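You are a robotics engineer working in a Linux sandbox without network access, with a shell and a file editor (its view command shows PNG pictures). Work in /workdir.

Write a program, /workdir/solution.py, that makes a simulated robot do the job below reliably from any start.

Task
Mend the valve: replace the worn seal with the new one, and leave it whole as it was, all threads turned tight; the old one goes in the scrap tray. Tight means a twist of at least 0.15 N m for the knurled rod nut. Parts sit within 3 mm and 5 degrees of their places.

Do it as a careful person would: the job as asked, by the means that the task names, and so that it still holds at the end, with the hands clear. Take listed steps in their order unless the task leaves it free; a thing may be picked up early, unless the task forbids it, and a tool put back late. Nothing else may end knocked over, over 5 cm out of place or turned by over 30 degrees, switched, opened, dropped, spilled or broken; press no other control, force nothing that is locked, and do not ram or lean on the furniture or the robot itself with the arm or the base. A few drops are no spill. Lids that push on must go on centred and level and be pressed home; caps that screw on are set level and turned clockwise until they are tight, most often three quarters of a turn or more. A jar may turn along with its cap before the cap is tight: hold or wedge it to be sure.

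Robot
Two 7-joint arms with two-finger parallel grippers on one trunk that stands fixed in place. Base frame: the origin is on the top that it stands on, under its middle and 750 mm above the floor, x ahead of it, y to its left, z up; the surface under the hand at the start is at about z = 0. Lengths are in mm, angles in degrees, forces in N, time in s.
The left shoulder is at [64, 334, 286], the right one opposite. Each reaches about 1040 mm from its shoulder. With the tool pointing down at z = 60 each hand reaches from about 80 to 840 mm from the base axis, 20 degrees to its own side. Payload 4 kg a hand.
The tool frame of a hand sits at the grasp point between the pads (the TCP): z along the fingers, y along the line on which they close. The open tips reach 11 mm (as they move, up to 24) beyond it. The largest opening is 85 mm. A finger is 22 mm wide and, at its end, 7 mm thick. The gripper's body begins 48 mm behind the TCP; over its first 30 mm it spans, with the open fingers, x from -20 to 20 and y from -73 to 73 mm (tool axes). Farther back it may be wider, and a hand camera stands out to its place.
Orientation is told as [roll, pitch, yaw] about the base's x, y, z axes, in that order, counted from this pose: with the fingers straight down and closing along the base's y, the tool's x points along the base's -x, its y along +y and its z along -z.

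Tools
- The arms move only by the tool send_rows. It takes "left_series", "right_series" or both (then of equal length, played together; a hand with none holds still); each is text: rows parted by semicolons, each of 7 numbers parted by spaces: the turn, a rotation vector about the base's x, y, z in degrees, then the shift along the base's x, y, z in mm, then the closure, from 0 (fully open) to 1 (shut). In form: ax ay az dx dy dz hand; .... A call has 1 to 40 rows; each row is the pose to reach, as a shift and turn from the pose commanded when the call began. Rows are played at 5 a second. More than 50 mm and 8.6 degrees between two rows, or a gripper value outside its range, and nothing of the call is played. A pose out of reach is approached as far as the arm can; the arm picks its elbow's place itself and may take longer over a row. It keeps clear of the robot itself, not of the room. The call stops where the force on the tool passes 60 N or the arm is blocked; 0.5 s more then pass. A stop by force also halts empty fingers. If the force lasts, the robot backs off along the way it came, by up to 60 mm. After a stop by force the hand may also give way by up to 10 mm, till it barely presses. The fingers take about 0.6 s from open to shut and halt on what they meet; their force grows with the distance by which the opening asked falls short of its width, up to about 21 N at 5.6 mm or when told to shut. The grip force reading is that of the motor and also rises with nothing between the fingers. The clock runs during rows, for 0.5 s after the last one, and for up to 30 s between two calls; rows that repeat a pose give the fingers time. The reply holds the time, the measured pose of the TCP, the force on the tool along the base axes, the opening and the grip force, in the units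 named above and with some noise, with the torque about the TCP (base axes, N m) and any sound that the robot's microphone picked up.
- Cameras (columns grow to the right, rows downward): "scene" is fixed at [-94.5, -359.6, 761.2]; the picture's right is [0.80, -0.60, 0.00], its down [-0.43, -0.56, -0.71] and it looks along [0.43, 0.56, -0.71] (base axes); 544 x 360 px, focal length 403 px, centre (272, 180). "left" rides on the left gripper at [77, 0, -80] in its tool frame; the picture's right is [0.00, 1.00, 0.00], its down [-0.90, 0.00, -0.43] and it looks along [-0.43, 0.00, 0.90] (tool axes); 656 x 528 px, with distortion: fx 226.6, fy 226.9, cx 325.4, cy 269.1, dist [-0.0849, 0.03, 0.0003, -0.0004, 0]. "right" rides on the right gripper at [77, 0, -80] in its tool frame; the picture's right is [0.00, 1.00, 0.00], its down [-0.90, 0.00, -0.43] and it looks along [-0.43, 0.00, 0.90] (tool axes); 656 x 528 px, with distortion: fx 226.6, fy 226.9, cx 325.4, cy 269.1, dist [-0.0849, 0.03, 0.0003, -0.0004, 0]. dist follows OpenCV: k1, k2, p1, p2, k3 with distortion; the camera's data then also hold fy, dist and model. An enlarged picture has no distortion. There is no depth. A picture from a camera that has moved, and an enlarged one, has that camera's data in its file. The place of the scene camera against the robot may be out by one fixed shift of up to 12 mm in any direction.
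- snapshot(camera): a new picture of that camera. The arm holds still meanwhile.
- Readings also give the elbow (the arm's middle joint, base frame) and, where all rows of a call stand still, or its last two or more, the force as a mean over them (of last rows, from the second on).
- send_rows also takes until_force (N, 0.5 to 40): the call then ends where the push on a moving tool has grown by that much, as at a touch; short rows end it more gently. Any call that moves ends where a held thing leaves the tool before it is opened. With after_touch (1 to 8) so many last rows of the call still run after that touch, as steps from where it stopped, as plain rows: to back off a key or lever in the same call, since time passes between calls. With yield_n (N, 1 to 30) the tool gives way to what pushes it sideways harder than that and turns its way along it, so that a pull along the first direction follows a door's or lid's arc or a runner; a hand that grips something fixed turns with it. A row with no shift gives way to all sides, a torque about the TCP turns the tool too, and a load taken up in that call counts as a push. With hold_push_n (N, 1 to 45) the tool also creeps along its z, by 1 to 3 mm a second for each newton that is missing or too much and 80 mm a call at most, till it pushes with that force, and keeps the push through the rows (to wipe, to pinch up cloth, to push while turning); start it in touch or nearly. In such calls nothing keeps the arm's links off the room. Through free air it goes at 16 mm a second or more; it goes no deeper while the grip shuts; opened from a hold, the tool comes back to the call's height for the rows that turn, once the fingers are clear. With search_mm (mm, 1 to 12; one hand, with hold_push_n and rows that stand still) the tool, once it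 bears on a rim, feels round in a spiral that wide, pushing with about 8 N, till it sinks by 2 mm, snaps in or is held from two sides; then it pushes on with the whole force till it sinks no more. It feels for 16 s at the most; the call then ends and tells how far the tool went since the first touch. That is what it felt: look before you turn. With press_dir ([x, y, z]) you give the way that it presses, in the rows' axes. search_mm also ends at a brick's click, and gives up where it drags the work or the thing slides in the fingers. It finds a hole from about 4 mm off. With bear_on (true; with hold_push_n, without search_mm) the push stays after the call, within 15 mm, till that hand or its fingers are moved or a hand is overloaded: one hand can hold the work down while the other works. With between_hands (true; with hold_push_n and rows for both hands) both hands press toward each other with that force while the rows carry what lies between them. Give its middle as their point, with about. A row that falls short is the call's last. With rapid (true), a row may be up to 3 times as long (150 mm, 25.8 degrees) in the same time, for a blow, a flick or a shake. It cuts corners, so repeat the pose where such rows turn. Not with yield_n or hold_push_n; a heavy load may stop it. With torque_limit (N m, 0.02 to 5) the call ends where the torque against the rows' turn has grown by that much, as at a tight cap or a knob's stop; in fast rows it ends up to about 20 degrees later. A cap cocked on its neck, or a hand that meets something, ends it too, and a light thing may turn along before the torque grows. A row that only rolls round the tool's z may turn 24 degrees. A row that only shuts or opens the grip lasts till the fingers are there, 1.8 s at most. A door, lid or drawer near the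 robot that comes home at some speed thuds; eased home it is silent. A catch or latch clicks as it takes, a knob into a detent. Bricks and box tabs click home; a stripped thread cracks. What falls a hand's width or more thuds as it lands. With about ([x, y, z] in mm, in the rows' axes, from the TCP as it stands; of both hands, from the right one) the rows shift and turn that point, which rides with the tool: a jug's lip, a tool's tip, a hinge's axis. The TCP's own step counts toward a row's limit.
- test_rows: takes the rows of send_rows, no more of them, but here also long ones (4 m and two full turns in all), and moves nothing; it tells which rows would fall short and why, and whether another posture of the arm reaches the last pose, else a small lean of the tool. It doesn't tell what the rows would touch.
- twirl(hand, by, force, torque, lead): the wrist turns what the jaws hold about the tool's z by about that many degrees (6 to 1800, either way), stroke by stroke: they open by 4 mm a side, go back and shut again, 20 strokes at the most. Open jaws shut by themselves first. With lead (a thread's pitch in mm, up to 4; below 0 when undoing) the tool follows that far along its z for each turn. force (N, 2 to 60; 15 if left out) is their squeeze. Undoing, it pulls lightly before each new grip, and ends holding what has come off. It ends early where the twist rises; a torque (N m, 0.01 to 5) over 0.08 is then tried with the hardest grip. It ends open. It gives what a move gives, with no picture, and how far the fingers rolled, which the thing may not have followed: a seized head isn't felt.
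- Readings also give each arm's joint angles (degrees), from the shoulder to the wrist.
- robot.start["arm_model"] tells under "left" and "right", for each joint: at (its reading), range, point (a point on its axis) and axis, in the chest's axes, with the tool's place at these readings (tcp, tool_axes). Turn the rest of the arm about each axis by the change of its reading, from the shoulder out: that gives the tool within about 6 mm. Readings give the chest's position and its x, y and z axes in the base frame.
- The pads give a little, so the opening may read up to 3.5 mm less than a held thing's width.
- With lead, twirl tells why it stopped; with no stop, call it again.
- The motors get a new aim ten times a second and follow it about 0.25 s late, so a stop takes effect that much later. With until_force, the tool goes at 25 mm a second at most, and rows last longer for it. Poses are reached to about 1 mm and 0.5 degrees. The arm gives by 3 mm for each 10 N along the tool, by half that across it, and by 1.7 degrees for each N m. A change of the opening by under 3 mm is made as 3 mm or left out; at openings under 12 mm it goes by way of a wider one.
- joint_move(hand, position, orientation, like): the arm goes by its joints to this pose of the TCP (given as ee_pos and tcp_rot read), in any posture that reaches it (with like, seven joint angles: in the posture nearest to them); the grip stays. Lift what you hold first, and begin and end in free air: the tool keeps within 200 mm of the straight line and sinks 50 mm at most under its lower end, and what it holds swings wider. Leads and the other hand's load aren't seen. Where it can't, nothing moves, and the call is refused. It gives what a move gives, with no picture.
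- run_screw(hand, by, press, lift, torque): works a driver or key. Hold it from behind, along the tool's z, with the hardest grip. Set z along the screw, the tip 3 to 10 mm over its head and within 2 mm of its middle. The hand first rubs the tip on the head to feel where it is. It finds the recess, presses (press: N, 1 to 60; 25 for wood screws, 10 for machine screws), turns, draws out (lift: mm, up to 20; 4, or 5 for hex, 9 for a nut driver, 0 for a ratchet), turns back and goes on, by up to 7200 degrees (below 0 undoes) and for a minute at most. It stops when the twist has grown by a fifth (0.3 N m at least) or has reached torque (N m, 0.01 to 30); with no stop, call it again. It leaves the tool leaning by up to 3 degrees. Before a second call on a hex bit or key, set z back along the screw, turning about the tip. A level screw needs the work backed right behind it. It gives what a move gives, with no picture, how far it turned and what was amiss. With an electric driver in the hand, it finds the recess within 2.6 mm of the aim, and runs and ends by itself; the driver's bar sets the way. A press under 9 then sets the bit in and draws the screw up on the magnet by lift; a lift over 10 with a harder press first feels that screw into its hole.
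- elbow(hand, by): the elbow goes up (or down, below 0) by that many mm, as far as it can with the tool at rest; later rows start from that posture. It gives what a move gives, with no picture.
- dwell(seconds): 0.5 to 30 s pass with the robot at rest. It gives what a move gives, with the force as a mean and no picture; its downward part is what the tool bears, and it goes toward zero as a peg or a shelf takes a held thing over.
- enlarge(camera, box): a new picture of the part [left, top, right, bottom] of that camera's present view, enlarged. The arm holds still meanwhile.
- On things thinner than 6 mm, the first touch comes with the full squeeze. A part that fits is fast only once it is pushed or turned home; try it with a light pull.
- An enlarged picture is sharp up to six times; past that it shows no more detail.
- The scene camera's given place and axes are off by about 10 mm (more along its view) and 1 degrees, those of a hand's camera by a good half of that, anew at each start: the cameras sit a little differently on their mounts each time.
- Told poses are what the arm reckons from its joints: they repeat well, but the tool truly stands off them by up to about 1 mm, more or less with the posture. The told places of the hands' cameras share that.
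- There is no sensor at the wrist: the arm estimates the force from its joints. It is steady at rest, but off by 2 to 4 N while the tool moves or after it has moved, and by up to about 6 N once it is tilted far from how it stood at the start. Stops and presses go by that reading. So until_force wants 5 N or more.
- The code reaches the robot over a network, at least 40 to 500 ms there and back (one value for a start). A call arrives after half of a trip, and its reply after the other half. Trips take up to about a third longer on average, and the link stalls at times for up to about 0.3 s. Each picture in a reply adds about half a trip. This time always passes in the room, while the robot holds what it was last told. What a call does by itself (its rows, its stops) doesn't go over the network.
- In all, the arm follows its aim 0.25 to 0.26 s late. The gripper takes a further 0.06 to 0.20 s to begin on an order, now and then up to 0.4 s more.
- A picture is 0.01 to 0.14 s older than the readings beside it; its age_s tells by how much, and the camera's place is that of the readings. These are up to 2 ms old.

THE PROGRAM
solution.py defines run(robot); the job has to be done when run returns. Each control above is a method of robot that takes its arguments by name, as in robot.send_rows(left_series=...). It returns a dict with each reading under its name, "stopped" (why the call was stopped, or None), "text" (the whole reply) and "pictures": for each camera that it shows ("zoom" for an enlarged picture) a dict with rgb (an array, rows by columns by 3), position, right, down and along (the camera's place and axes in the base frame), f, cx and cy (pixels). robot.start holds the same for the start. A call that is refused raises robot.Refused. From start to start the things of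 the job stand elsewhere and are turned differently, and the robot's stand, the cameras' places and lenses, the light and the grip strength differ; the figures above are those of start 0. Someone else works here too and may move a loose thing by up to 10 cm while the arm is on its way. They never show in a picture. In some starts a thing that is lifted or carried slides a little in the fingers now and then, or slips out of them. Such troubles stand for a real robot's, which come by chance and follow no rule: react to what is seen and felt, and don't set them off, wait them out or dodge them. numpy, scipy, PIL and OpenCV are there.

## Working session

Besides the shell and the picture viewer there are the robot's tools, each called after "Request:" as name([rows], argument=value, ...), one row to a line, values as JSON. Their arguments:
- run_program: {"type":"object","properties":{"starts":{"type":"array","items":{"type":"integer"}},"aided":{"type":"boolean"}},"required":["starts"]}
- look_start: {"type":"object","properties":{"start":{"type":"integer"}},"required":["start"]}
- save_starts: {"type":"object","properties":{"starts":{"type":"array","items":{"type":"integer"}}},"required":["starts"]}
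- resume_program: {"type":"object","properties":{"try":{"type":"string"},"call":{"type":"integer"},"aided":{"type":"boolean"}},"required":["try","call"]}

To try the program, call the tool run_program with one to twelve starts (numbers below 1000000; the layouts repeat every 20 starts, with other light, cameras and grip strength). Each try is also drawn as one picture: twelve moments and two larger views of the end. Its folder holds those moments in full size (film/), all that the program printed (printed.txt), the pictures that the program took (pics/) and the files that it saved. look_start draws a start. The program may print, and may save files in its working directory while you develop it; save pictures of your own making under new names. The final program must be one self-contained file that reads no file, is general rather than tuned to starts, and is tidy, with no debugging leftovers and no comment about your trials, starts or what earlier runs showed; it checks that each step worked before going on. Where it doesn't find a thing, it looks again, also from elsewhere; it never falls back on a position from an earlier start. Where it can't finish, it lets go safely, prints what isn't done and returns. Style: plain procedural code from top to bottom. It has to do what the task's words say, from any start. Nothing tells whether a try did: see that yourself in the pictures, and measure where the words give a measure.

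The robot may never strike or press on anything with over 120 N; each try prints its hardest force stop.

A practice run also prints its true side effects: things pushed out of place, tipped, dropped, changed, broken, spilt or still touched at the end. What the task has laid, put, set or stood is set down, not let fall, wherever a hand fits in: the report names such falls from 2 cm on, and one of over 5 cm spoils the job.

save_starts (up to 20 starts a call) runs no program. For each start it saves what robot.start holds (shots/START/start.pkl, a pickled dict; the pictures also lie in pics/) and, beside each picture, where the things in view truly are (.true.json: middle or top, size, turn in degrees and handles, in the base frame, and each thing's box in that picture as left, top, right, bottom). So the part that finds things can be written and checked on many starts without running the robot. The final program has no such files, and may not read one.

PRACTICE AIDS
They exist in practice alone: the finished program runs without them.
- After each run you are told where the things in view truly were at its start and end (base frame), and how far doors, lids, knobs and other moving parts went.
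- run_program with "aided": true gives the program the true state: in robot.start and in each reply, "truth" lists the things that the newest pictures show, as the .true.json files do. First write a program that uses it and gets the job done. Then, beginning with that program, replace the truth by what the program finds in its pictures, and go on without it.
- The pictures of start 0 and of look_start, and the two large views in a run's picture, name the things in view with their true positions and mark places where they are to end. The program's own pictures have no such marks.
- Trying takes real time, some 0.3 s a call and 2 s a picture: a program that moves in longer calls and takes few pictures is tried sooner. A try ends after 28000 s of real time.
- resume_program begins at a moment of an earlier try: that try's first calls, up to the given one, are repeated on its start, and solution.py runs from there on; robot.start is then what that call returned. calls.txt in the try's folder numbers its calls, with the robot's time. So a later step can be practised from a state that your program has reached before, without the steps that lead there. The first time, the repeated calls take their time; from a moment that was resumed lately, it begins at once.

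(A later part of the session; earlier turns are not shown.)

View /tmp/sc0.png

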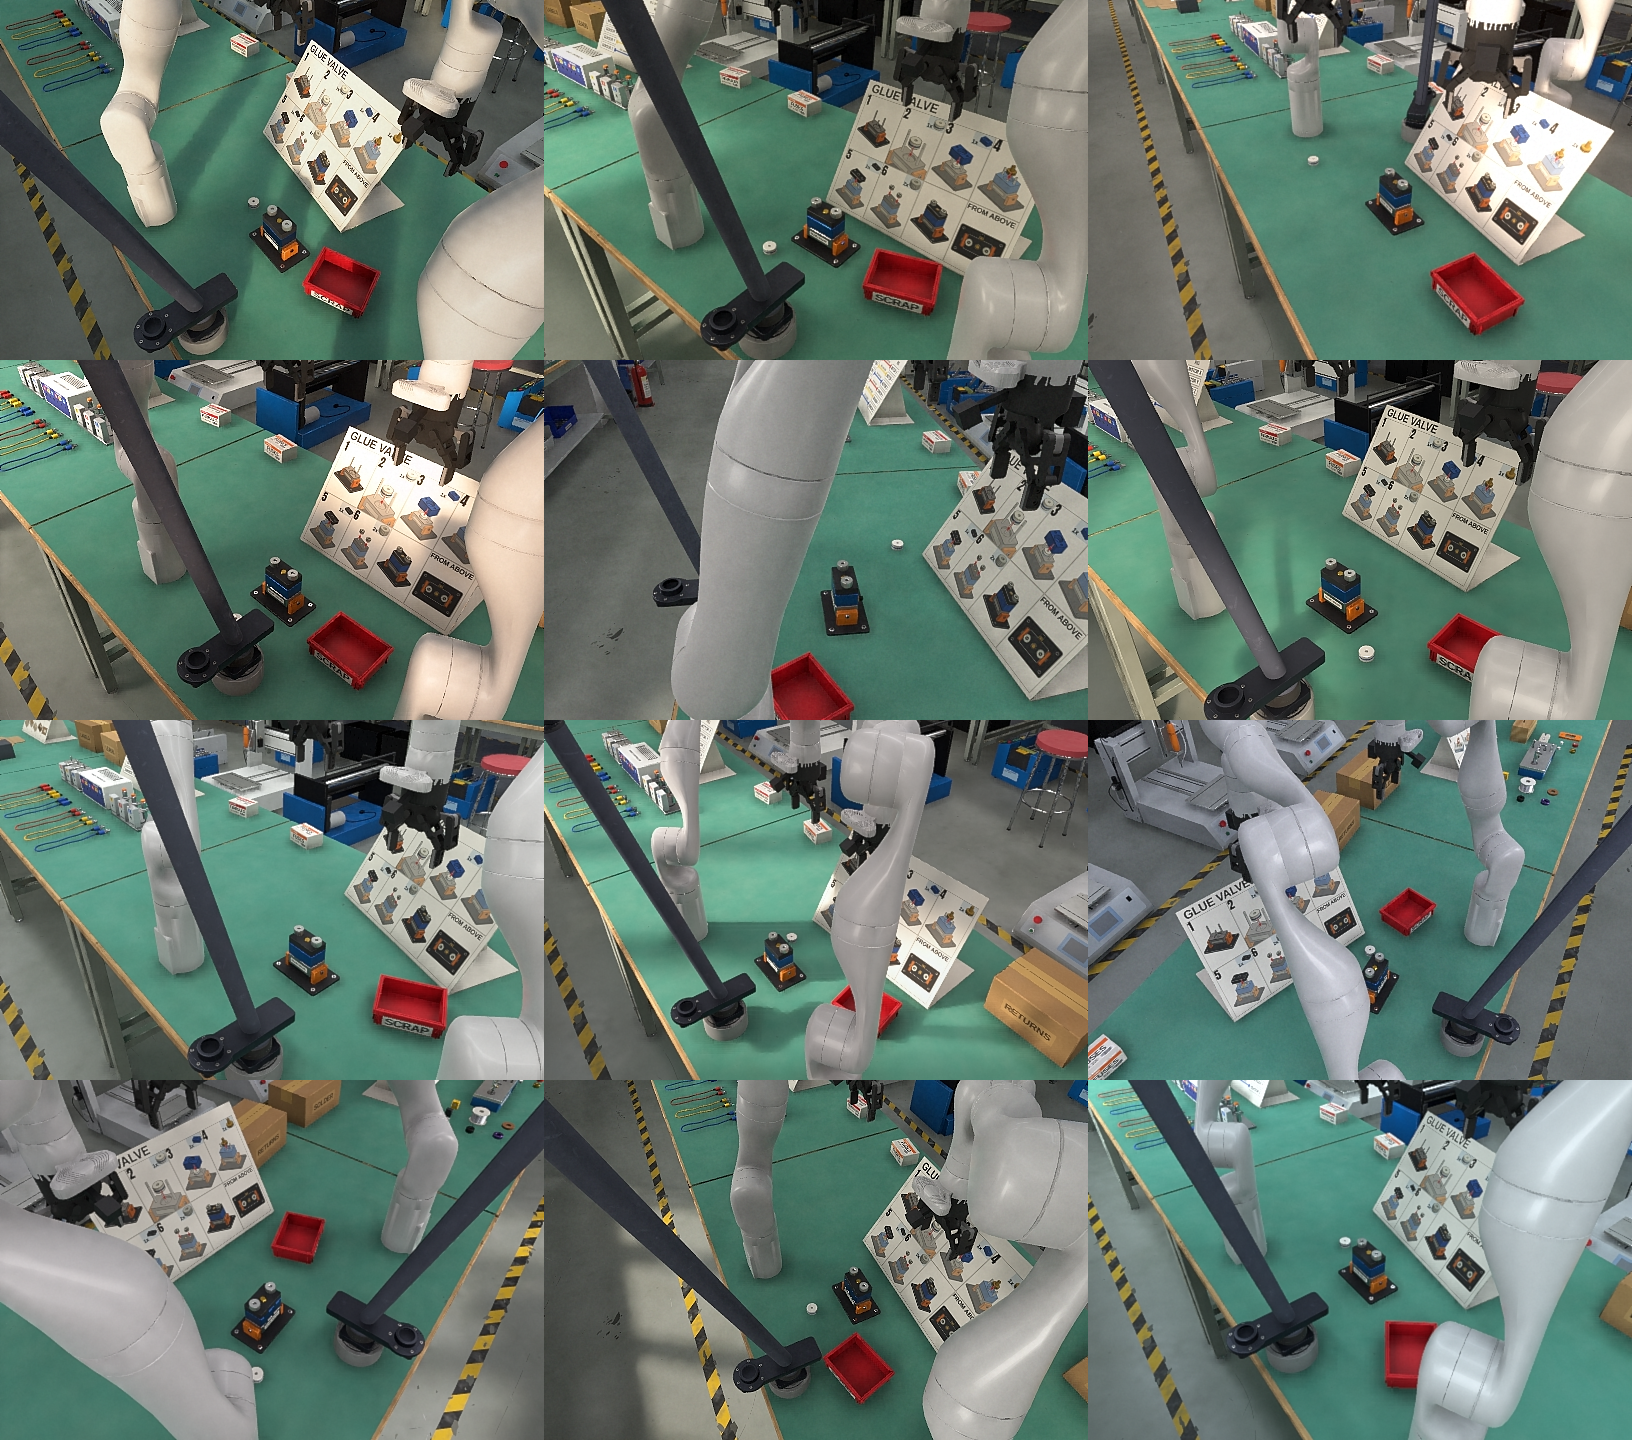

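View /tmp/sc1.png

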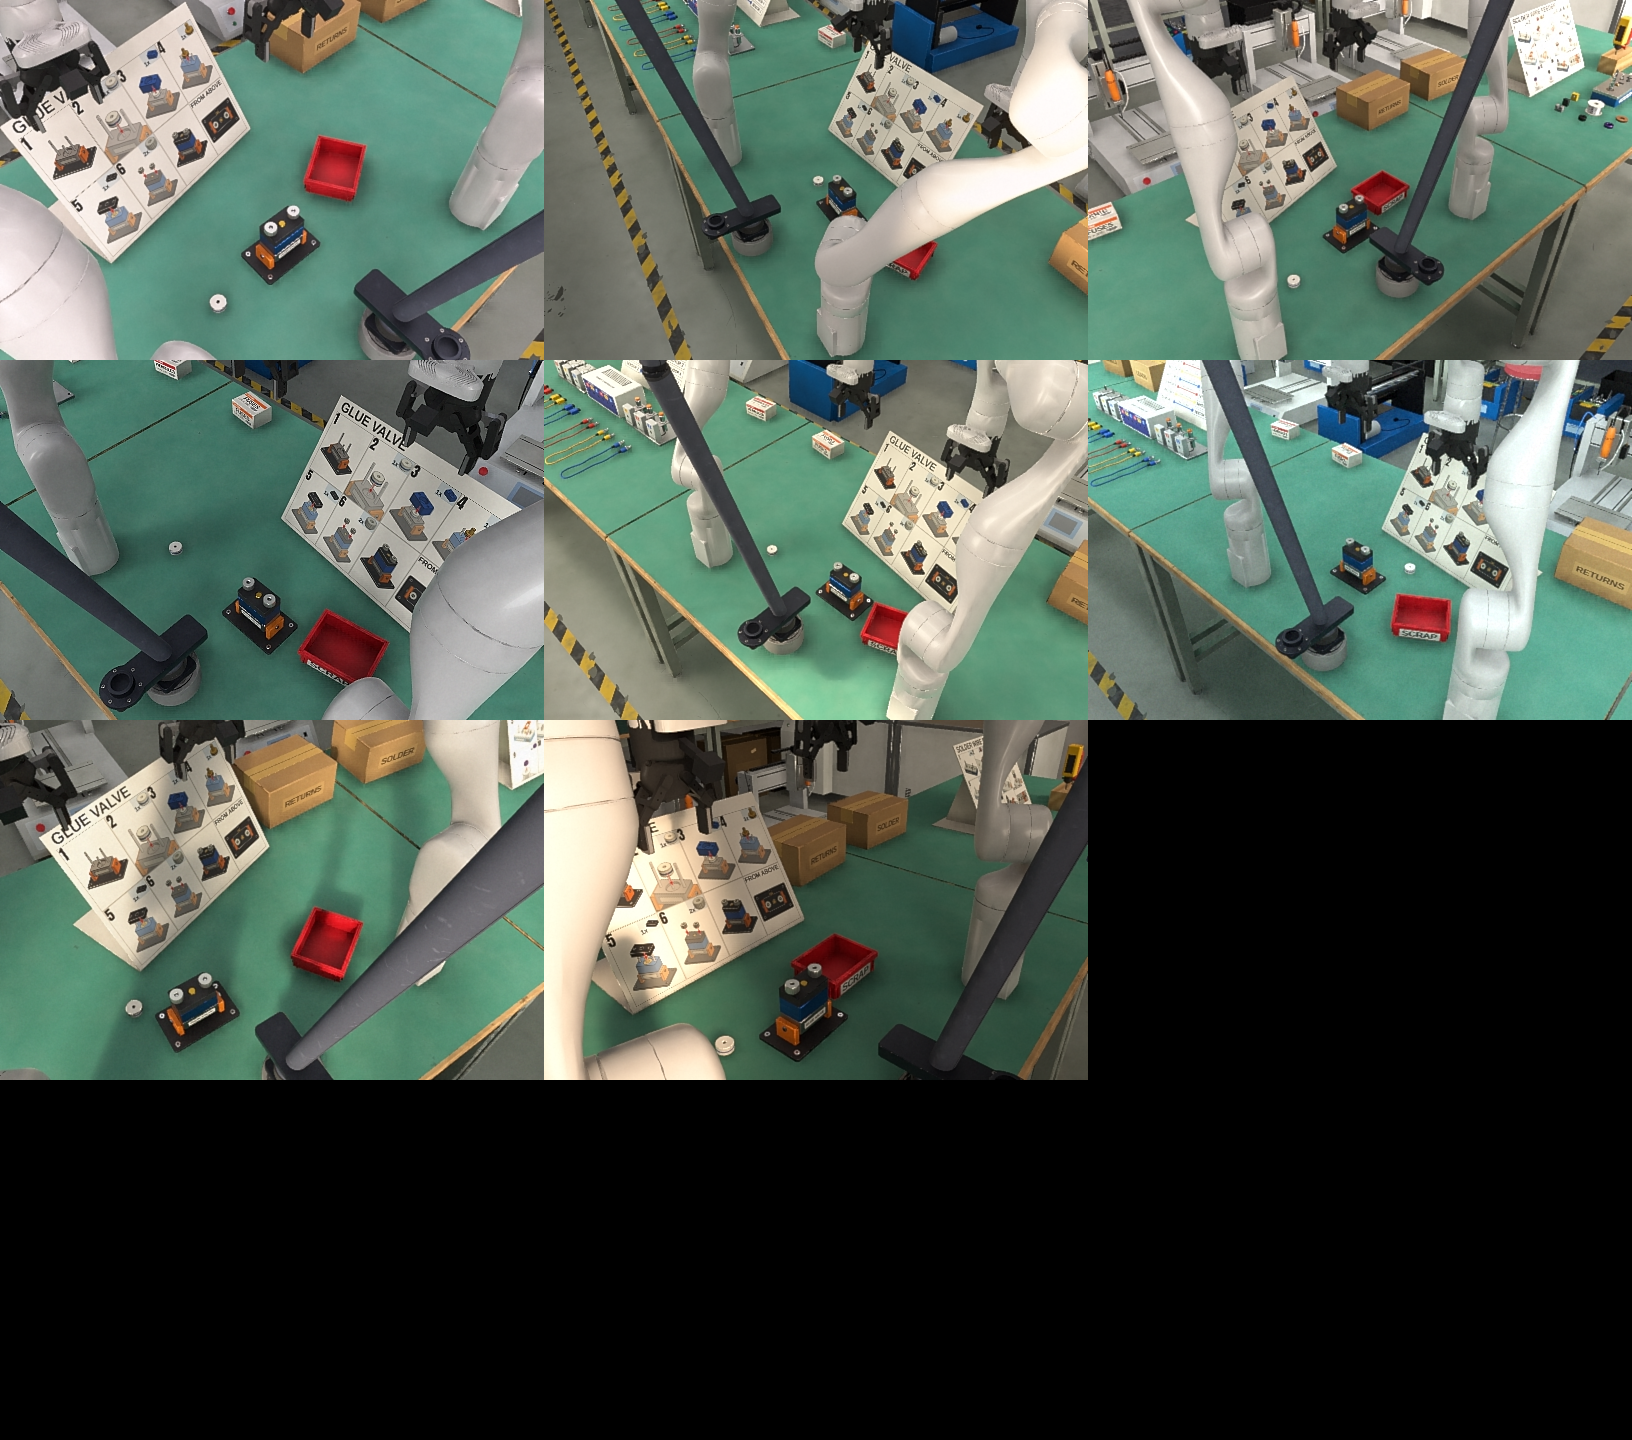

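```bash
cd /workdir; cat > solution.py <<'E'
import numpy as np
from PIL import Image
def run(robot):
    print(robot.start.keys())
    print(robot.start.get('truth'))
    i=0
    for cam,box in [('scene',[320,80,400,140]),('scene',[360,95,440,160]),('scene',[420,125,520,200]),('scene',[310,130,390,195]),('scene',[365,165,465,245]),('scene',[265,160,355,240]),('scene',[205,145,245,175])]:
        r=robot.enlarge(camera=cam,box=box)
        print(r['text'])
        p=r['pictures']['zoom']
        print({k:(v if k!='rgb' else v.shape) for k,v in p.items()})
    import inspect
    print([m for m in dir(robot) if not m.startswith('_')])
E
```

```text
(no output)
```

Request:
run_program(starts=[2], aided=true)

```text
start 2: the program ran to its end; ended at 5 s after 7 calls; force stops 0; side effects: none; picture: runs/002_start2/film.png
truly, at the start (base frame, mm): new seal middle [230.0, -244.0, 7.0], turned -143.0 degrees; air barrel middle [380.0, 13.0, 60.0], turned 45.0 degrees; brass piston middle [380.0, 13.0, 76.0], turned 45.0 degrees; end cover middle [380.0, 13.0, 82.0], turned 45.0 degrees; knurled rod nut middle [362.0, -6.0, 97.0], turned 45.0 degrees; knurled rod nut middle [399.0, 31.0, 97.0], turned 45.0 degrees; scrap tray top [581.0, 204.0, 4.0], turned 45.0 degrees; valve leaflet middle [252.0, 208.0, 133.0], turned 43.0 degrees; scrap tray middle [581.0, 204.0, 20.0], turned 45.0 degrees
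truly, at the end (base frame, mm): new seal middle [230.0, -244.0, 7.0], turned -143.0 degrees; air barrel middle [380.0, 13.0, 60.0], turned 45.0 degrees; brass piston middle [380.0, 13.0, 76.0], turned 45.0 degrees; end cover middle [380.0, 13.0, 82.0], turned 45.0 degrees; knurled rod nut middle [362.0, -6.0, 97.0], turned 45.0 degrees; knurled rod nut middle [399.0, 31.0, 97.0], turned 45.0 degrees; scrap tray top [581.0, 204.0, 4.0], turned 45.0 degrees; valve leaflet middle [252.0, 208.0, 133.0], turned 43.0 degrees; scrap tray middle [581.0, 204.0, 20.0], turned 45.0 degrees
ap tray', 'top': [581.0, 204.0, 4.0], 'size': [112.0, 86.0], 'yaw': 45.0}, {'name': 'valve leaflet', 'centre': [252.0, 208.0, 133.0], 'size': [420.0, 193.0, 265.0], 'yaw': 43.0, 'tilt': 0, 'foot_top_z': [0.0, 265.0]}, {'name': 'scrap tray', 'centre': [581.0, 204.0, 20.0], 'size': [122.0, 96.0, 40.0], 'yaw': 45.0, 'tilt': 0, 'foot_top_z': [0.0, 40.0]}]
6.00 times; it has an f, cx and cy of its own
{'position': array([1130.1,  150.4,  616.4]), 'right': array([-0.2883,  0.9575,  0.    ]), 'down': array([ 0.5475,  0.1649, -0.8204]), 'along': array([-0.7856, -0.2365, -0.5718]), 'f': 2544.0, 'cx': -256.0, 'cy': 600.0, 'age_s': 0.034, 'rgb': (360, 544, 3)}
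5.54 times; it has an f, cx and cy of its own
{'position': array([1130.1,  150.4,  616.4]), 'right': array([-0.2883,  0.9575,  0.    ]), 'down': array([ 0.5475,  0.1649, -0.8204]), 'along': array([-0.7856, -0.2365, -0.5718]), 'f': 2348.3, 'cx': -436.9, 'cy': 470.8, 'age_s': 0.035, 'rgb': (360, 544, 3)}
4.80 times; it has an f, cx and cy of its own
{'position': array([1130.1,  150.4,  616.4]), 'right': array([-0.2883,  0.9575,  0.    ]), 'down': array([ 0.5475,  0.1649, -0.8204]), 'along': array([-0.7856, -0.2365, -0.5718]), 'f': 2035.2, 'cx': -678.4, 'cy': 264.0, 'age_s': 0.026, 'rgb': (360, 544, 3)}
5.54 times; it has an f, cx and cy of its own
{'position': array([1130.1,  150.4,  616.4]), 'right': array([-0.2883,  0.9575,  0.    ]), 'down': array([ 0.5475,  0.1649, -0.8204]), 'along': array([-0.7856, -0.2365, -0.5718]), 'f': 2348.3, 'cx': -160.0, 'cy': 276.9, 'age_s': 0.026, 'rgb': (360, 544, 3)}
4.50 times; it has an f, cx and cy of its own
{'position': array([1130.1,  150.4,  616.4]), 'right': array([-0.2883,  0.9575,  0.    ]), 'down': array([ 0.5475,  0.1649, -0.8204]), 'along': array([-0.7856, -0.2365, -0.5718]), 'f': 1908.0, 'cx': -371.5, 'cy': 67.5, 'age_s': 0.027, 'rgb': (360, 544, 3)}
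4.50 times; it has an f, cx and cy of its own
{'position': array([1130.1,  150.4,  616.4]), 'right': array([-0.2883,  0.9575,  0.    ]), 'down': array([ 0.5475,  0.1649, -0.8204]), 'along': array([-0.7856, -0.2365, -0.5718]), 'f': 1908.0, 'cx': 101.0, 'cy': 90.0, 'age_s': 0.028, 'rgb': (360, 544, 3)}
12.00 times; it has an f, cx and cy of its own
{'position': array([1130.1,  150.4,  616.4]), 'right': array([-0.2883,  0.9575,  0.    ]), 'down': array([ 0.5475,  0.1649, -0.8204]), 'along': array([-0.7856, -0.2365, -0.5718]), 'f': 5088.0, 'cx': 836.0, 'cy': 420.0, 'age_s': 0.048, 'rgb': (360, 544, 3)}
['Refused', 'start']
```

```bash
cd /workdir; ls -R runs | head -60; python3 -c "
from PIL import Image
import glob
fs=sorted(glob.glob('runs/002_start2/pics/*zoom*.png'))
W=Image.new('RGB',(544*3,360*3))
for i,f in enumerate(fs): W.paste(Image.open(f),(544*(i%3),360*(i//3)))
W.save('/tmp/z.png')
"; cat runs/002_start2/calls.txt
```

```text
runs:
002_start2

runs/002_start2:
calls.txt
film
film.png
pics
printed.txt
solution.py

runs/002_start2/film:
00_0s.png
01_0s.png
02_0s.png
03_0s.png
04_0s.png
05_0s.png
06_5s.png
07_5s.png
08_5s.png
09_5s.png
10_5s.png
11_5s.png

runs/002_start2/pics:
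000_left.json
000_left.png
000_right.json
000_right.png
000_scene.json
000_scene.png
001_zoom.json
001_zoom.png
002_zoom.json
002_zoom.png
003_zoom.json
003_zoom.png
004_zoom.json
004_zoom.png
005_zoom.json
005_zoom.png
006_zoom.json
006_zoom.png
007_zoom.json
007_zoom.png
1 0.3 s enlarge
2 1.1 s enlarge
3 1.8 s enlarge
4 2.6 s enlarge
5 3.4 s enlarge
6 4.1 s enlarge
7 4.9 s enlarge
```

View /tmp/z.png

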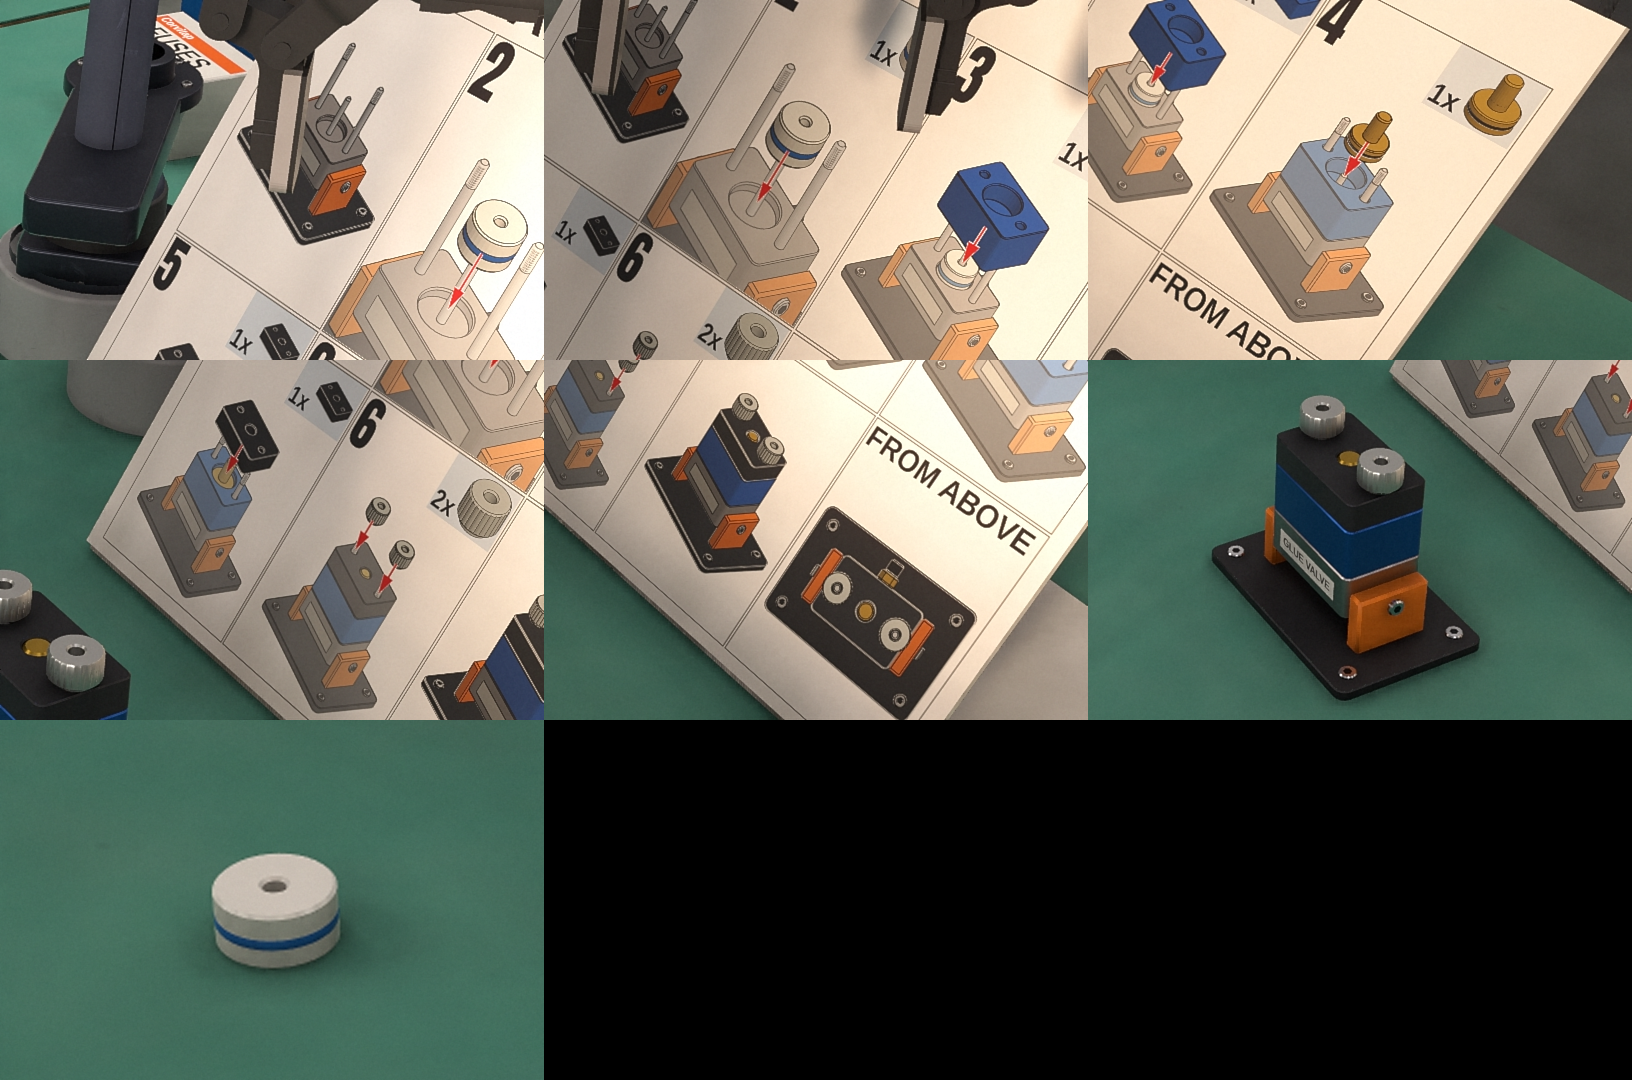

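```bash
cd /workdir; mkdir -p dev; cat > dev/lib0.py <<'E'
import numpy as np, cv2, pickle, time
from scipy.spatial.transform import Rotation as Rot
R0=np.diag([-1.,1.,-1.])
S={'last':None,'grip':{'left':0.,'right':0.},'n':0}
SH={'left':np.array([60.,330.]),'right':np.array([60.,-330.])}
def wrap(a): return (a+180)%360-180
def call(robot,name,quiet=False,**kw):
    r=getattr(robot,name)(**kw)
    S['n']+=1
    for k,v in r.items():
        if k not in('pictures',): S['last'][k]=v
    if not quiet:
        extra=[l for l in r['text'].split('\n') if not l.startswith(('left_','right_','chest','time_s'))]
        side=kw.get('hand') or ('left' if 'left_series' in kw else 'right')
        L=S['last']
        print(S['n'],name,{k:v for k,v in kw.items() if 'series' not in k},'t',L['time_s'],L[side+'_ee_pos'],L[side+'_tcp_rot'],'F',L[side+'_wrist_force'],'T',L[side+'_torque'],'w',L[side+'_gripper_width'],L[side+'_grip_force'],'q',L[side+'_joint angles'],'stop',r.get('stopped'),extra,list(r.get('pictures',{})))
    return r
def pose(side):
    L=S['last']
    return np.array(L[side+'_ee_pos']),Rot.from_euler('xyz',L[side+'_tcp_rot'],degrees=True)
def nat(side,p):
    d=np.array(p[:2])-SH[side]; return wrap(180+np.degrees(np.arctan2(d[1],d[0])))
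def rows(robot,side,rs,**kw):
    return call(robot,'send_rows',**{side+'_series':'; '.join(' '.join('%.3f'%v for v in r) for r in rs)},**kw)
def move(robot,side,p,yaw,step=40,hold=1,**kw):
    p0,r0=pose(side); p=np.array(p,float)
    y0=S['last'][side+'_tcp_rot'][2]
    n0=nat(side,p0); n1=n0+wrap(nat(side,p)-n0)
    dy=(n1+wrap(yaw-n1))-(n0+wrap(y0-n0))
    lev=(Rot.from_euler('z',y0,degrees=True)*r0.inv()).as_rotvec()
    n=int(max(1,np.ceil(np.linalg.norm(p-p0)/step),np.ceil(abs(dy)/8)))
    if n+hold>40 or abs(dy)>170:
        move(robot,side,(p+p0)/2,y0+dy/2,step,0,**kw); return move(robot,side,p,yaw,step,hold,**kw)
    rs=[]
    for i in list(range(1,n+1))+[n]*hold:
        t=i/n
        rv=(Rot.from_euler('z',dy*t,degrees=True)*Rot.from_rotvec(lev*t)).as_rotvec(degrees=True)
        rs.append([*rv,*((p-p0)*t),S['grip'][side]])
    return rows(robot,side,rs,**kw)
def shift(robot,side,d,step=10,hold=0,**kw):
    d=np.array(d,float); n=int(max(1,np.ceil(np.linalg.norm(d)/step)))
    return rows(robot,side,[[0,0,0,*(d*min(i,n)/n),S['grip'][side]] for i in range(1,n+1+hold)],**kw)
def grip(robot,side,w):
    S['grip'][side]=1-w/85
    return rows(robot,side,[[0]*6+[S['grip'][side]]]*3)
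def home(robot,side,p):
    az=nat(side,p)-180; az=wrap(az)
    return call(robot,'joint_move',hand=side,position=list(map(float,p)),orientation=[0,0,float(nat(side,p))],like=[float(-az if side=='left' else az),10,0,100,0,70,0])
def snap(robot,side,tag,box=None):
    r=call(robot,'snapshot',True,camera=side) if box is None else call(robot,'enlarge',True,camera=side,box=box)
    pic=r['pictures'][side if box is None else 'zoom']
    print(S['n'],'pic',tag,[k for k in r if k not in('pictures','text')] if S.get('v') else '')
    pickle.dump({'pic':pic,'last':{k:v for k,v in S['last'].items() if k!='pictures'},'truth':r.get('truth')},open('%03d_%s.pkl'%(S['n'],tag),'wb'))
    return r
def begin(robot):
    S['last']=dict(robot.start)
def things(r,name): return [t for t in r['truth'] if t['name']==name and 'centre' in t]
E
cat > dev/e1.py <<'E'
def run(robot):
    begin(robot); S['v']=1
    s='left'
    p,_=pose('right'); move(robot,'right',[p[0],p[1],380],0)
    home(robot,'right',[400,-450,380])
    home(robot,s,[400,200,380])
    V=np.array([240,72.])
    move(robot,s,[240,72,380],90); snap(robot,s,'high')
    S['v']=0
    move(robot,s,[240,72,200],90); snap(robot,s,'mid')
    move(robot,s,[240,72,150],180); snap(robot,s,'y180')
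    move(robot,s,[240,72,150],0); snap(robot,s,'y0')
    move(robot,s,[240,72,150],90); snap(robot,s,'y90'); snap(robot,s,'y90z',[225,220,425,380])
    grip(robot,s,40)
    move(robot,s,[240,46,140],90)
    move(robot,s,[240,46,117],90,step=10); snap(robot,s,'nut',[265,270,385,370])
    grip(robot,s,0); snap(robot,s,'nutg',[265,270,385,370])
    r=call(robot,'twirl',hand=s,by=-1800,force=30,torque=0.6,lead=-1.0)
    r=snap(robot,s,'nut1',[265,270,385,370]); print(things(r,'knurled rod nut'))
E
cat dev/lib0.py dev/e1.py > solution.py
```

```text
(no output)
```

Request:
run_program(starts=[0], aided=true)

```text
start 0: the program ran to its end; ended at 118 s after 23 calls; force stops 0; side effects: none; picture: runs/003_start0/film.png
truly, at the start (base frame, mm): new seal middle [262.0, 207.0, 7.0], turned 9.0 degrees; air barrel middle [240.0, 72.0, 60.0], turned -90.0 degrees; brass piston middle [240.0, 72.0, 76.0], turned -90.0 degrees; end cover middle [240.0, 72.0, 82.0], turned -90.0 degrees; knurled rod nut middle [240.0, 98.0, 97.0], turned -90.0 degrees; knurled rod nut middle [240.0, 46.0, 97.0], turned -90.0 degrees; scrap tray top [279.0, -92.0, 4.0], turned -66.0 degrees; valve leaflet middle [507.0, 203.0, 133.0], turned -100.0 degrees; scrap tray middle [279.0, -92.0, 20.0], turned -66.0 degrees; parts box middle [690.0, 542.0, 23.0], turned -97.0 degrees; supply carton middle [665.0, -408.0, 55.0], turned -87.0 degrees
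truly, at the end (base frame, mm): new seal middle [262.0, 207.0, 7.0], turned 9.0 degrees; air barrel middle [240.0, 72.0, 60.0], turned -90.0 degrees; brass piston middle [240.0, 72.0, 76.0], turned -90.0 degrees; end cover middle [240.0, 72.0, 82.0], turned -90.0 degrees; knurled rod nut middle [240.0, 98.0, 97.0], turned -90.0 degrees; knurled rod nut middle [240.0, 46.0, 100.0], turned 136.0 degrees; scrap tray top [279.0, -92.0, 4.0], turned -66.0 degrees; scrap tray middle [279.0, -92.0, 20.0], turned -66.0 degrees; valve leaflet middle [507.0, 203.0, 133.0], turned -100.0 degrees; supply carton middle [665.0, -408.0, 55.0], turned -87.0 degrees
w 85.0 0.0 q [53.5, 14.6, -1.7, 123.4, 0.8, 42.2, -55.8] stop None ["left joints allow a turn about the tool's z of: [320.0, -170.0]"] []
9 pic y180 
10 send_rows {} t 29.0 [239.9, 71.9, 150.0] [-0.1, 0.2, 90.1] F [0.2, -0.4, -0.7] T [-0.09, -0.02, 0.04] w 85.0 0.1 q [36.9, 15.8, -21.8, 123.3, 8.6, 42.2, 25.6] stop None ["left joints allow a turn about the tool's z of: [230.0, -270.0]"] []
11 send_rows {} t 32.2 [239.8, 72.2, 149.8] [0.3, -0.1, -0.1] F [0.9, -1.5, -0.1] T [0.22, 0.05, 0.03] w 85.0 0.2 q [19.7, 20.4, -44.6, 122.5, 20.6, 44.8, 102.7] stop None ["left joints allow a turn about the tool's z of: [140.0, -350.0]"] []
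12 pic y0 
13 send_rows {} t 35.5 [240.3, 71.8, 150.3] [-0.2, -0.2, 90.0] F [-2.2, 0.8, -0.7] T [-0.11, -0.33, -0.03] w 85.0 0.0 q [36.5, 16.1, -22.7, 122.9, 9.5, 42.6, 24.7] stop None ["left joints allow a turn about the tool's z of: [230.0, -260.0]"] []
14 pic y90 
15 pic y90z 
16 send_rows {} t 37.7 [240.4, 71.9, 150.2] [-0.2, -0.2, 89.9] F [-2.3, 1.0, -0.5] T [-0.13, -0.34, -0.04] w 39.8 0.0 q [36.4, 16.1, -22.7, 123.0, 9.5, 42.6, 24.8] stop None ["left joints allow a turn about the tool's z of: [230.0, -260.0]"] []
17 send_rows {} t 38.7 [239.6, 46.3, 139.7] [0.1, 0.2, 89.9] F [-0.3, 0.3, -1.1] T [-0.09, -0.1, 0.07] w 39.8 0.1 q [39.5, 19.7, -22.4, 120.5, 10.8, 41.7, 21.2] stop None ["left joints allow a turn about the tool's z of: [220.0, -260.0]"] []
18 send_rows {} t 40.1 [239.8, 46.2, 117.1] [0.0, -0.2, 90.3] F [-1.2, 0.7, -0.3] T [-0.15, -0.29, 0.09] w 39.8 0.0 q [41.2, 22.6, -20.9, 122.0, 13.0, 37.7, 18.7] stop None ["left joints allow a turn about the tool's z of: [220.0, -260.0]"] []
19 pic nut 
20 send_rows {} t 41.8 [239.7, 46.2, 117.2] [0.0, -0.2, 90.3] F [-1.9, 0.9, 0.5] T [-0.18, -0.24, 0.08] w 21.8 20.9 q [41.2, 22.5, -20.9, 122.0, 13.0, 37.7, 18.7] stop None ["left joints allow a turn about the tool's z of: [220.0, -260.0]"] []
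21 pic nutg 
22 twirl {'hand': 'left', 'by': -1800, 'force': 30, 'torque': 0.6, 'lead': -1.0} t 117.8 [239.6, 46.1, 119.6] [0.0, 0.1, -29.7] F [1.4, -0.9, -0.8] T [0.12, 0.07, -0.04] w 33.5 0.1 q [95.0, 26.0, 50.2, 123.8, -29.8, 43.0, -175.4] stop None ['fingers rolled: -960.0', 'strokes: 6'] []
23 pic nut1 
[{'name': 'knurled rod nut', 'centre': [240.0, 98.0, 97.0], 'size': [22.0, 22.0, 14.0], 'yaw': -90.0, 'tilt': 0, 'foot_top_z': [90.0, 104.0]}, {'name': 'knurled rod nut', 'centre': [240.0, 46.0, 100.0], 'size': [22.0, 22.0, 14.0], 'yaw': 136.0, 'tilt': 0, 'foot_top_z': [93.0, 107.0]}]
```

```bash
cd /workdir; d=$(ls -d runs/* | tail -1); cat $d/printed.txt; ls $d $d/pics
```

```text
1 send_rows {} t 1.4 [450.3, -91.6, 380.4] [0.1, -0.1, -0.1] F [-1.7, -0.3, -1.5] T [0.01, -0.33, 0.06] w 85.0 0.1 q [12.2, 22.6, -31.1, 67.9, 11.5, 92.3, 139.0] stop None ["right joints allow a turn about the tool's z of: [340.0, -40.0]"] []
2 joint_move {'hand': 'right', 'position': [400.0, -450.0, 380.0], 'orientation': [0, 0, 160.55996517182382], 'like': [-19.44003482817618, 10, 0, 100, 0, 70, 0]} t 9.2 [399.8, -449.9, 380.2] [-0.1, 0.0, 160.5] F [0.5, -0.8, -1.0] T [0.04, -0.01, -0.06] w 85.0 0.0 q [-17.5, 6.3, 2.6, 86.4, -0.3, 87.4, 0.5] stop None [] []
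3 joint_move {'hand': 'left', 'position': [400.0, 200.0, 380.0], 'orientation': [0, 0, 159.07549825507886], 'like': [20.924501744921145, 10, 0, 100, 0, 70, 0]} t 17.7 [400.5, 200.0, 380.1] [0.0, -0.1, 159.0] F [1.5, -1.1, -0.4] T [0.11, 0.24, 0.07] w 85.0 0.0 q [23.7, 6.9, 3.5, 85.7, -0.4, 87.6, 0.8] stop None [] []
4 send_rows {} t 20.3 [239.2, 72.3, 379.8] [-0.1, 0.3, 90.1] F [0.3, -0.1, 0.5] T [0.05, 0.05, -0.03] w 85.0 0.1 q [39.6, 0.2, -15.2, 93.0, -0.1, 86.6, 35.1] stop None ["left joints allow a turn about the tool's z of: [140.0, -210.0]"] []
5 pic high ['stopped', 'taken', 'truth']
6 send_rows {} t 22.4 [240.3, 71.6, 200.2] [0.2, -0.2, 89.9] F [1.0, 0.6, -0.2] T [-0.15, 0.1, 0.1] w 85.0 0.1 q [40.5, 10.0, -16.6, 117.9, 3.6, 52.8, 31.2] stop None ["left joints allow a turn about the tool's z of: [220.0, -210.0]"] []
7 pic mid 
8 send_rows {} t 25.8 [240.3, 71.8, 149.8] [-0.2, 0.0, -179.9] F [-1.5, -0.8, 0.3] T [0.12, -0.26, 0.15] w 85.0 0.0 q [53.5, 14.6, -1.7, 123.4, 0.8, 42.2, -55.8] stop None ["left joints allow a turn about the tool's z of: [320.0, -170.0]"] []
9 pic y180 
10 send_rows {} t 29.0 [239.9, 71.9, 150.0] [-0.1, 0.2, 90.1] F [0.2, -0.4, -0.7] T [-0.09, -0.02, 0.04] w 85.0 0.1 q [36.9, 15.8, -21.8, 123.3, 8.6, 42.2, 25.6] stop None ["left joints allow a turn about the tool's z of: [230.0, -270.0]"] []
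11 send_rows {} t 32.2 [239.8, 72.2, 149.8] [0.3, -0.1, -0.1] F [0.9, -1.5, -0.1] T [0.22, 0.05, 0.03] w 85.0 0.2 q [19.7, 20.4, -44.6, 122.5, 20.6, 44.8, 102.7] stop None ["left joints allow a turn about the tool's z of: [140.0, -350.0]"] []
12 pic y0 
13 send_rows {} t 35.5 [240.3, 71.8, 150.3] [-0.2, -0.2, 90.0] F [-2.2, 0.8, -0.7] T [-0.11, -0.33, -0.03] w 85.0 0.0 q [36.5, 16.1, -22.7, 122.9, 9.5, 42.6, 24.7] stop None ["left joints allow a turn about the tool's z of: [230.0, -260.0]"] []
14 pic y90 
15 pic y90z 
16 send_rows {} t 37.7 [240.4, 71.9, 150.2] [-0.2, -0.2, 89.9] F [-2.3, 1.0, -0.5] T [-0.13, -0.34, -0.04] w 39.8 0.0 q [36.4, 16.1, -22.7, 123.0, 9.5, 42.6, 24.8] stop None ["left joints allow a turn about the tool's z of: [230.0, -260.0]"] []
17 send_rows {} t 38.7 [239.6, 46.3, 139.7] [0.1, 0.2, 89.9] F [-0.3, 0.3, -1.1] T [-0.09, -0.1, 0.07] w 39.8 0.1 q [39.5, 19.7, -22.4, 120.5, 10.8, 41.7, 21.2] stop None ["left joints allow a turn about the tool's z of: [220.0, -260.0]"] []
18 send_rows {} t 40.1 [239.8, 46.2, 117.1] [0.0, -0.2, 90.3] F [-1.2, 0.7, -0.3] T [-0.15, -0.29, 0.09] w 39.8 0.0 q [41.2, 22.6, -20.9, 122.0, 13.0, 37.7, 18.7] stop None ["left joints allow a turn about the tool's z of: [220.0, -260.0]"] []
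19 pic nut 
20 send_rows {} t 41.8 [239.7, 46.2, 117.2] [0.0, -0.2, 90.3] F [-1.9, 0.9, 0.5] T [-0.18, -0.24, 0.08] w 21.8 20.9 q [41.2, 22.5, -20.9, 122.0, 13.0, 37.7, 18.7] stop None ["left joints allow a turn about the tool's z of: [220.0, -260.0]"] []
21 pic nutg 
22 twirl {'hand': 'left', 'by': -1800, 'force': 30, 'torque': 0.6, 'lead': -1.0} t 117.8 [239.6, 46.1, 119.6] [0.0, 0.1, -29.7] F [1.4, -0.9, -0.8] T [0.12, 0.07, -0.04] w 33.5 0.1 q [95.0, 26.0, 50.2, 123.8, -29.8, 43.0, -175.4] stop None ['fingers rolled: -960.0', 'strokes: 6'] []
23 pic nut1 
[{'name': 'knurled rod nut', 'centre': [240.0, 98.0, 97.0], 'size': [22.0, 22.0, 14.0], 'yaw': -90.0, 'tilt': 0, 'foot_top_z': [90.0, 104.0]}, {'name': 'knurled rod nut', 'centre': [240.0, 46.0, 100.0], 'size': [22.0, 22.0, 14.0], 'yaw': 136.0, 'tilt': 0, 'foot_top_z': [93.0, 107.0]}]
runs/003_start0:
005_high.pkl
007_mid.pkl
009_y180.pkl
012_y0.pkl
014_y90.pkl
015_y90z.pkl
019_nut.pkl
021_nutg.pkl
023_nut1.pkl
calls.txt
film
film.png
pics
printed.txt
solution.py

runs/003_start0/pics:
000_left.json
000_left.png
000_right.json
000_right.png
000_scene.json
000_scene.png
007_left.json
007_left.png
009_left.json
009_left.png
012_left.json
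012_left.png
016_left.json
016_left.png
018_left.json
018_left.png
019_zoom.json
019_zoom.png
024_zoom.json
024_zoom.png
026_zoom.json
026_zoom.png
029_zoom.json
029_zoom.png
```

```bash
cd /workdir; cat > dev/mos.py <<'E'
import sys
from PIL import Image, ImageDraw
out=sys.argv[1]; cols=int(sys.argv[2]); sc=float(sys.argv[3]); fs=sys.argv[4:]
ims=[Image.open(f).convert('RGB') for f in fs]
w=int(max(i.width for i in ims)*sc); h=int(max(i.height for i in ims)*sc)
W=Image.new('RGB',(w*cols,h*((len(ims)+cols-1)//cols)))
for k,(i,f) in enumerate(zip(ims,fs)):
    i=i.resize((int(i.width*sc),int(i.height*sc)),Image.LANCZOS); ImageDraw.Draw(i).text((3,3),f.replace('runs/','').replace('/pics','')[-34:],fill=(255,255,0))
    W.paste(i,(w*(k%cols),h*(k//cols)))
W.save(out)
E
python3 dev/mos.py /tmp/m.png 3 0.8 runs/003_start0/pics/0{07,09,12,16,18}_left.png runs/003_start0/pics/*zoom.png
```

```text
(no output)
```

View /tmp/m.png

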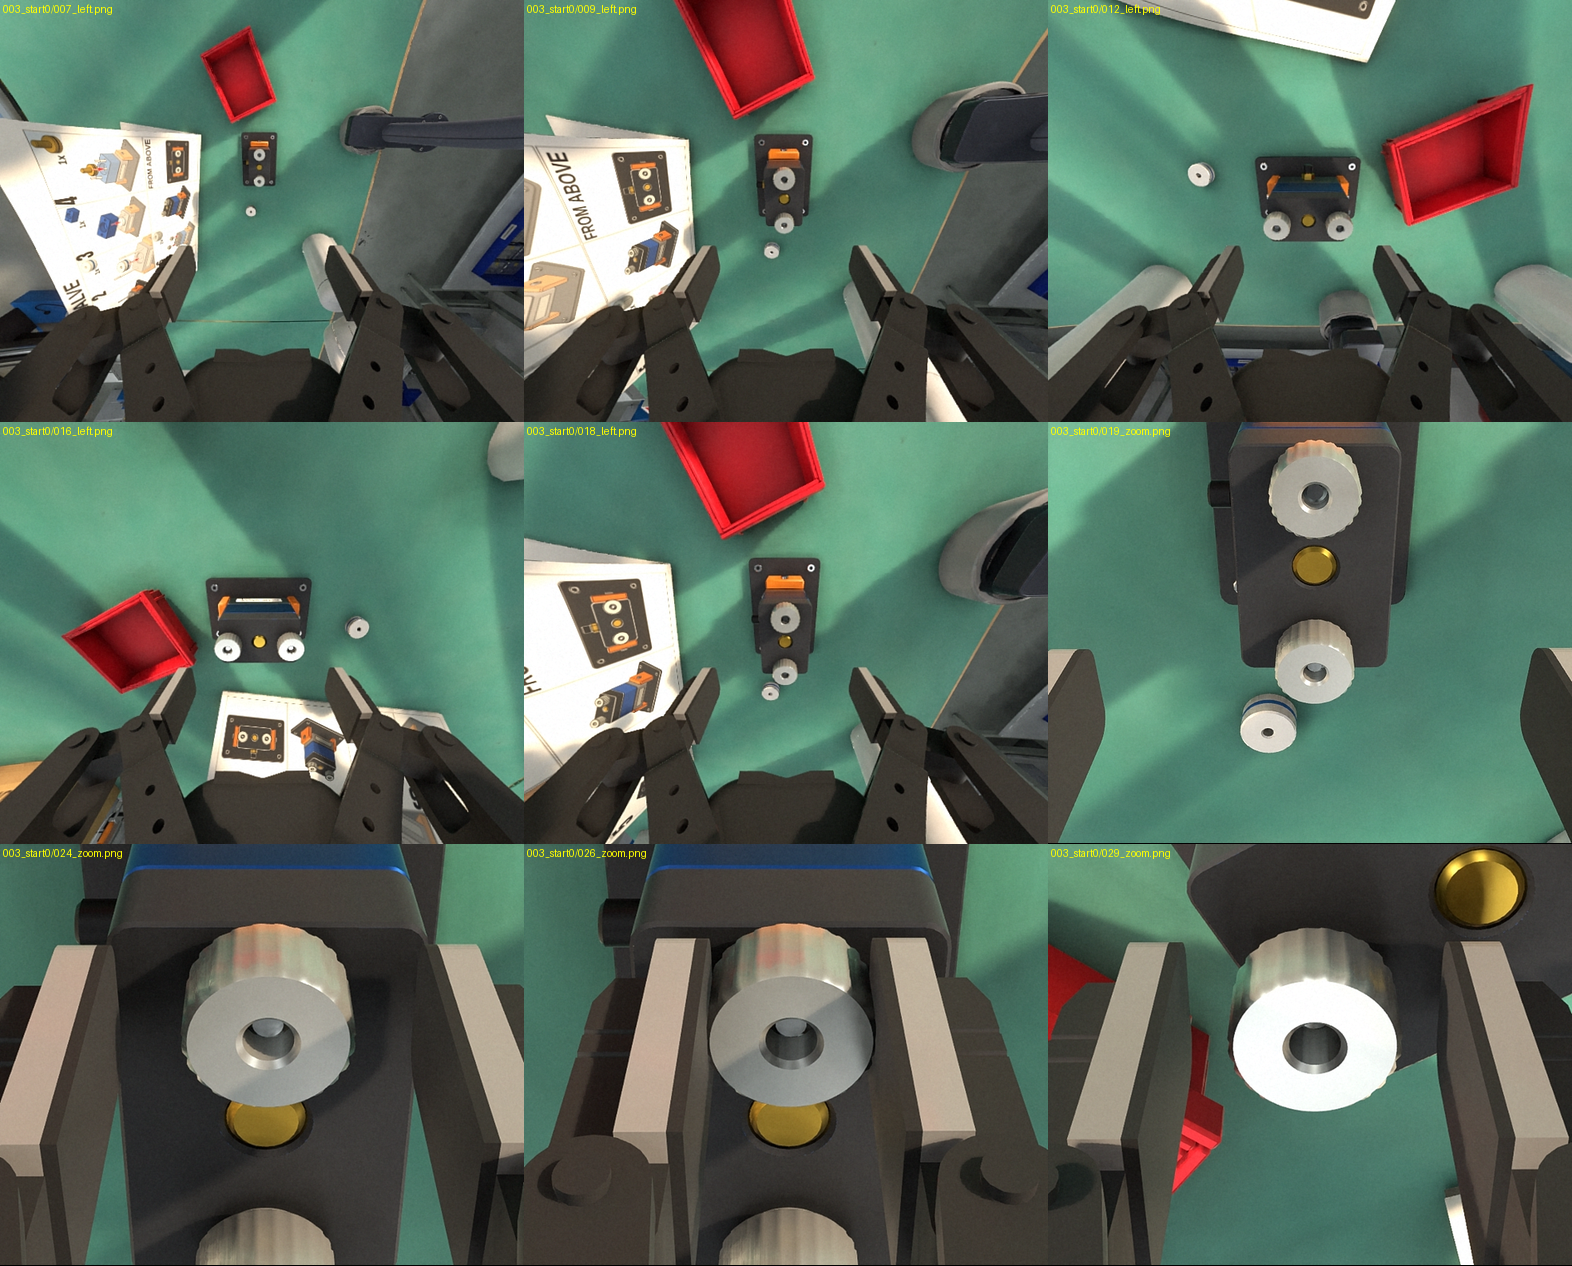

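```bash
cd /workdir; tail -4 runs/003_start0/calls.txt; cat > dev/e2.py <<'E'
def tr(r): print('   TRUTH',[(t['name'],t['centre'],t['size'],t['yaw'],t['tilt']) for t in r['truth'] if 'centre' in t and t['size'][0]<80])
B=[265,270,385,370]
def run(robot):
    begin(robot); s='left'
    call(robot,'dwell',seconds=0.5)
    S['grip'][s]=1-34/85
    move(robot,s,[240,46,119.6],90)
    for i in range(4):
        r=call(robot,'twirl',hand=s,by=-1800,force=30,torque=0.6,lead=-1.0)
        tr(snap(robot,s,'nut',B))
        if S['last'][s+'_gripper_width']<25: break
    S['grip'][s]=1
    shift(robot,s,[0,0,20],step=4); tr(snap(robot,s,'nutup',B))
    move(robot,s,[140,150,150],90); move(robot,s,[140,150,45],90)
    shift(robot,s,[0,0,-25],step=2,until_force=6); tr(snap(robot,s,'nutdown',B))
    grip(robot,s,40); move(robot,s,[140,150,150],90)
    move(robot,s,[240,98,150],90); tr(snap(robot,s,'rod',[225,200,425,360]))
    move(robot,s,[240,98,150],30)
    move(robot,s,[240,98,117],30,step=10)
    for i in range(12):
        grip(robot,s,0)
        r=rows(robot,s,[[0,0,20*k,0,0,20*k/360,1] for k in range(1,10)])
        shift(robot,s,[0,0,3],hold=2)
        tr(snap(robot,s,'own',B))
        if S['last'][s+'_wrist_force'][2]>-4: break
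        shift(robot,s,[0,0,-3])
        grip(robot,s,32)
        r=rows(robot,s,[[0,0,-20*k,0,0,0,S['grip'][s]] for k in range(1,10)])
E
cat dev/lib0.py dev/e2.py > solution.py
```

```text
20 41.8 s send_rows
21 41.9 s enlarge
22 117.8 s twirl
23 118.0 s enlarge
```

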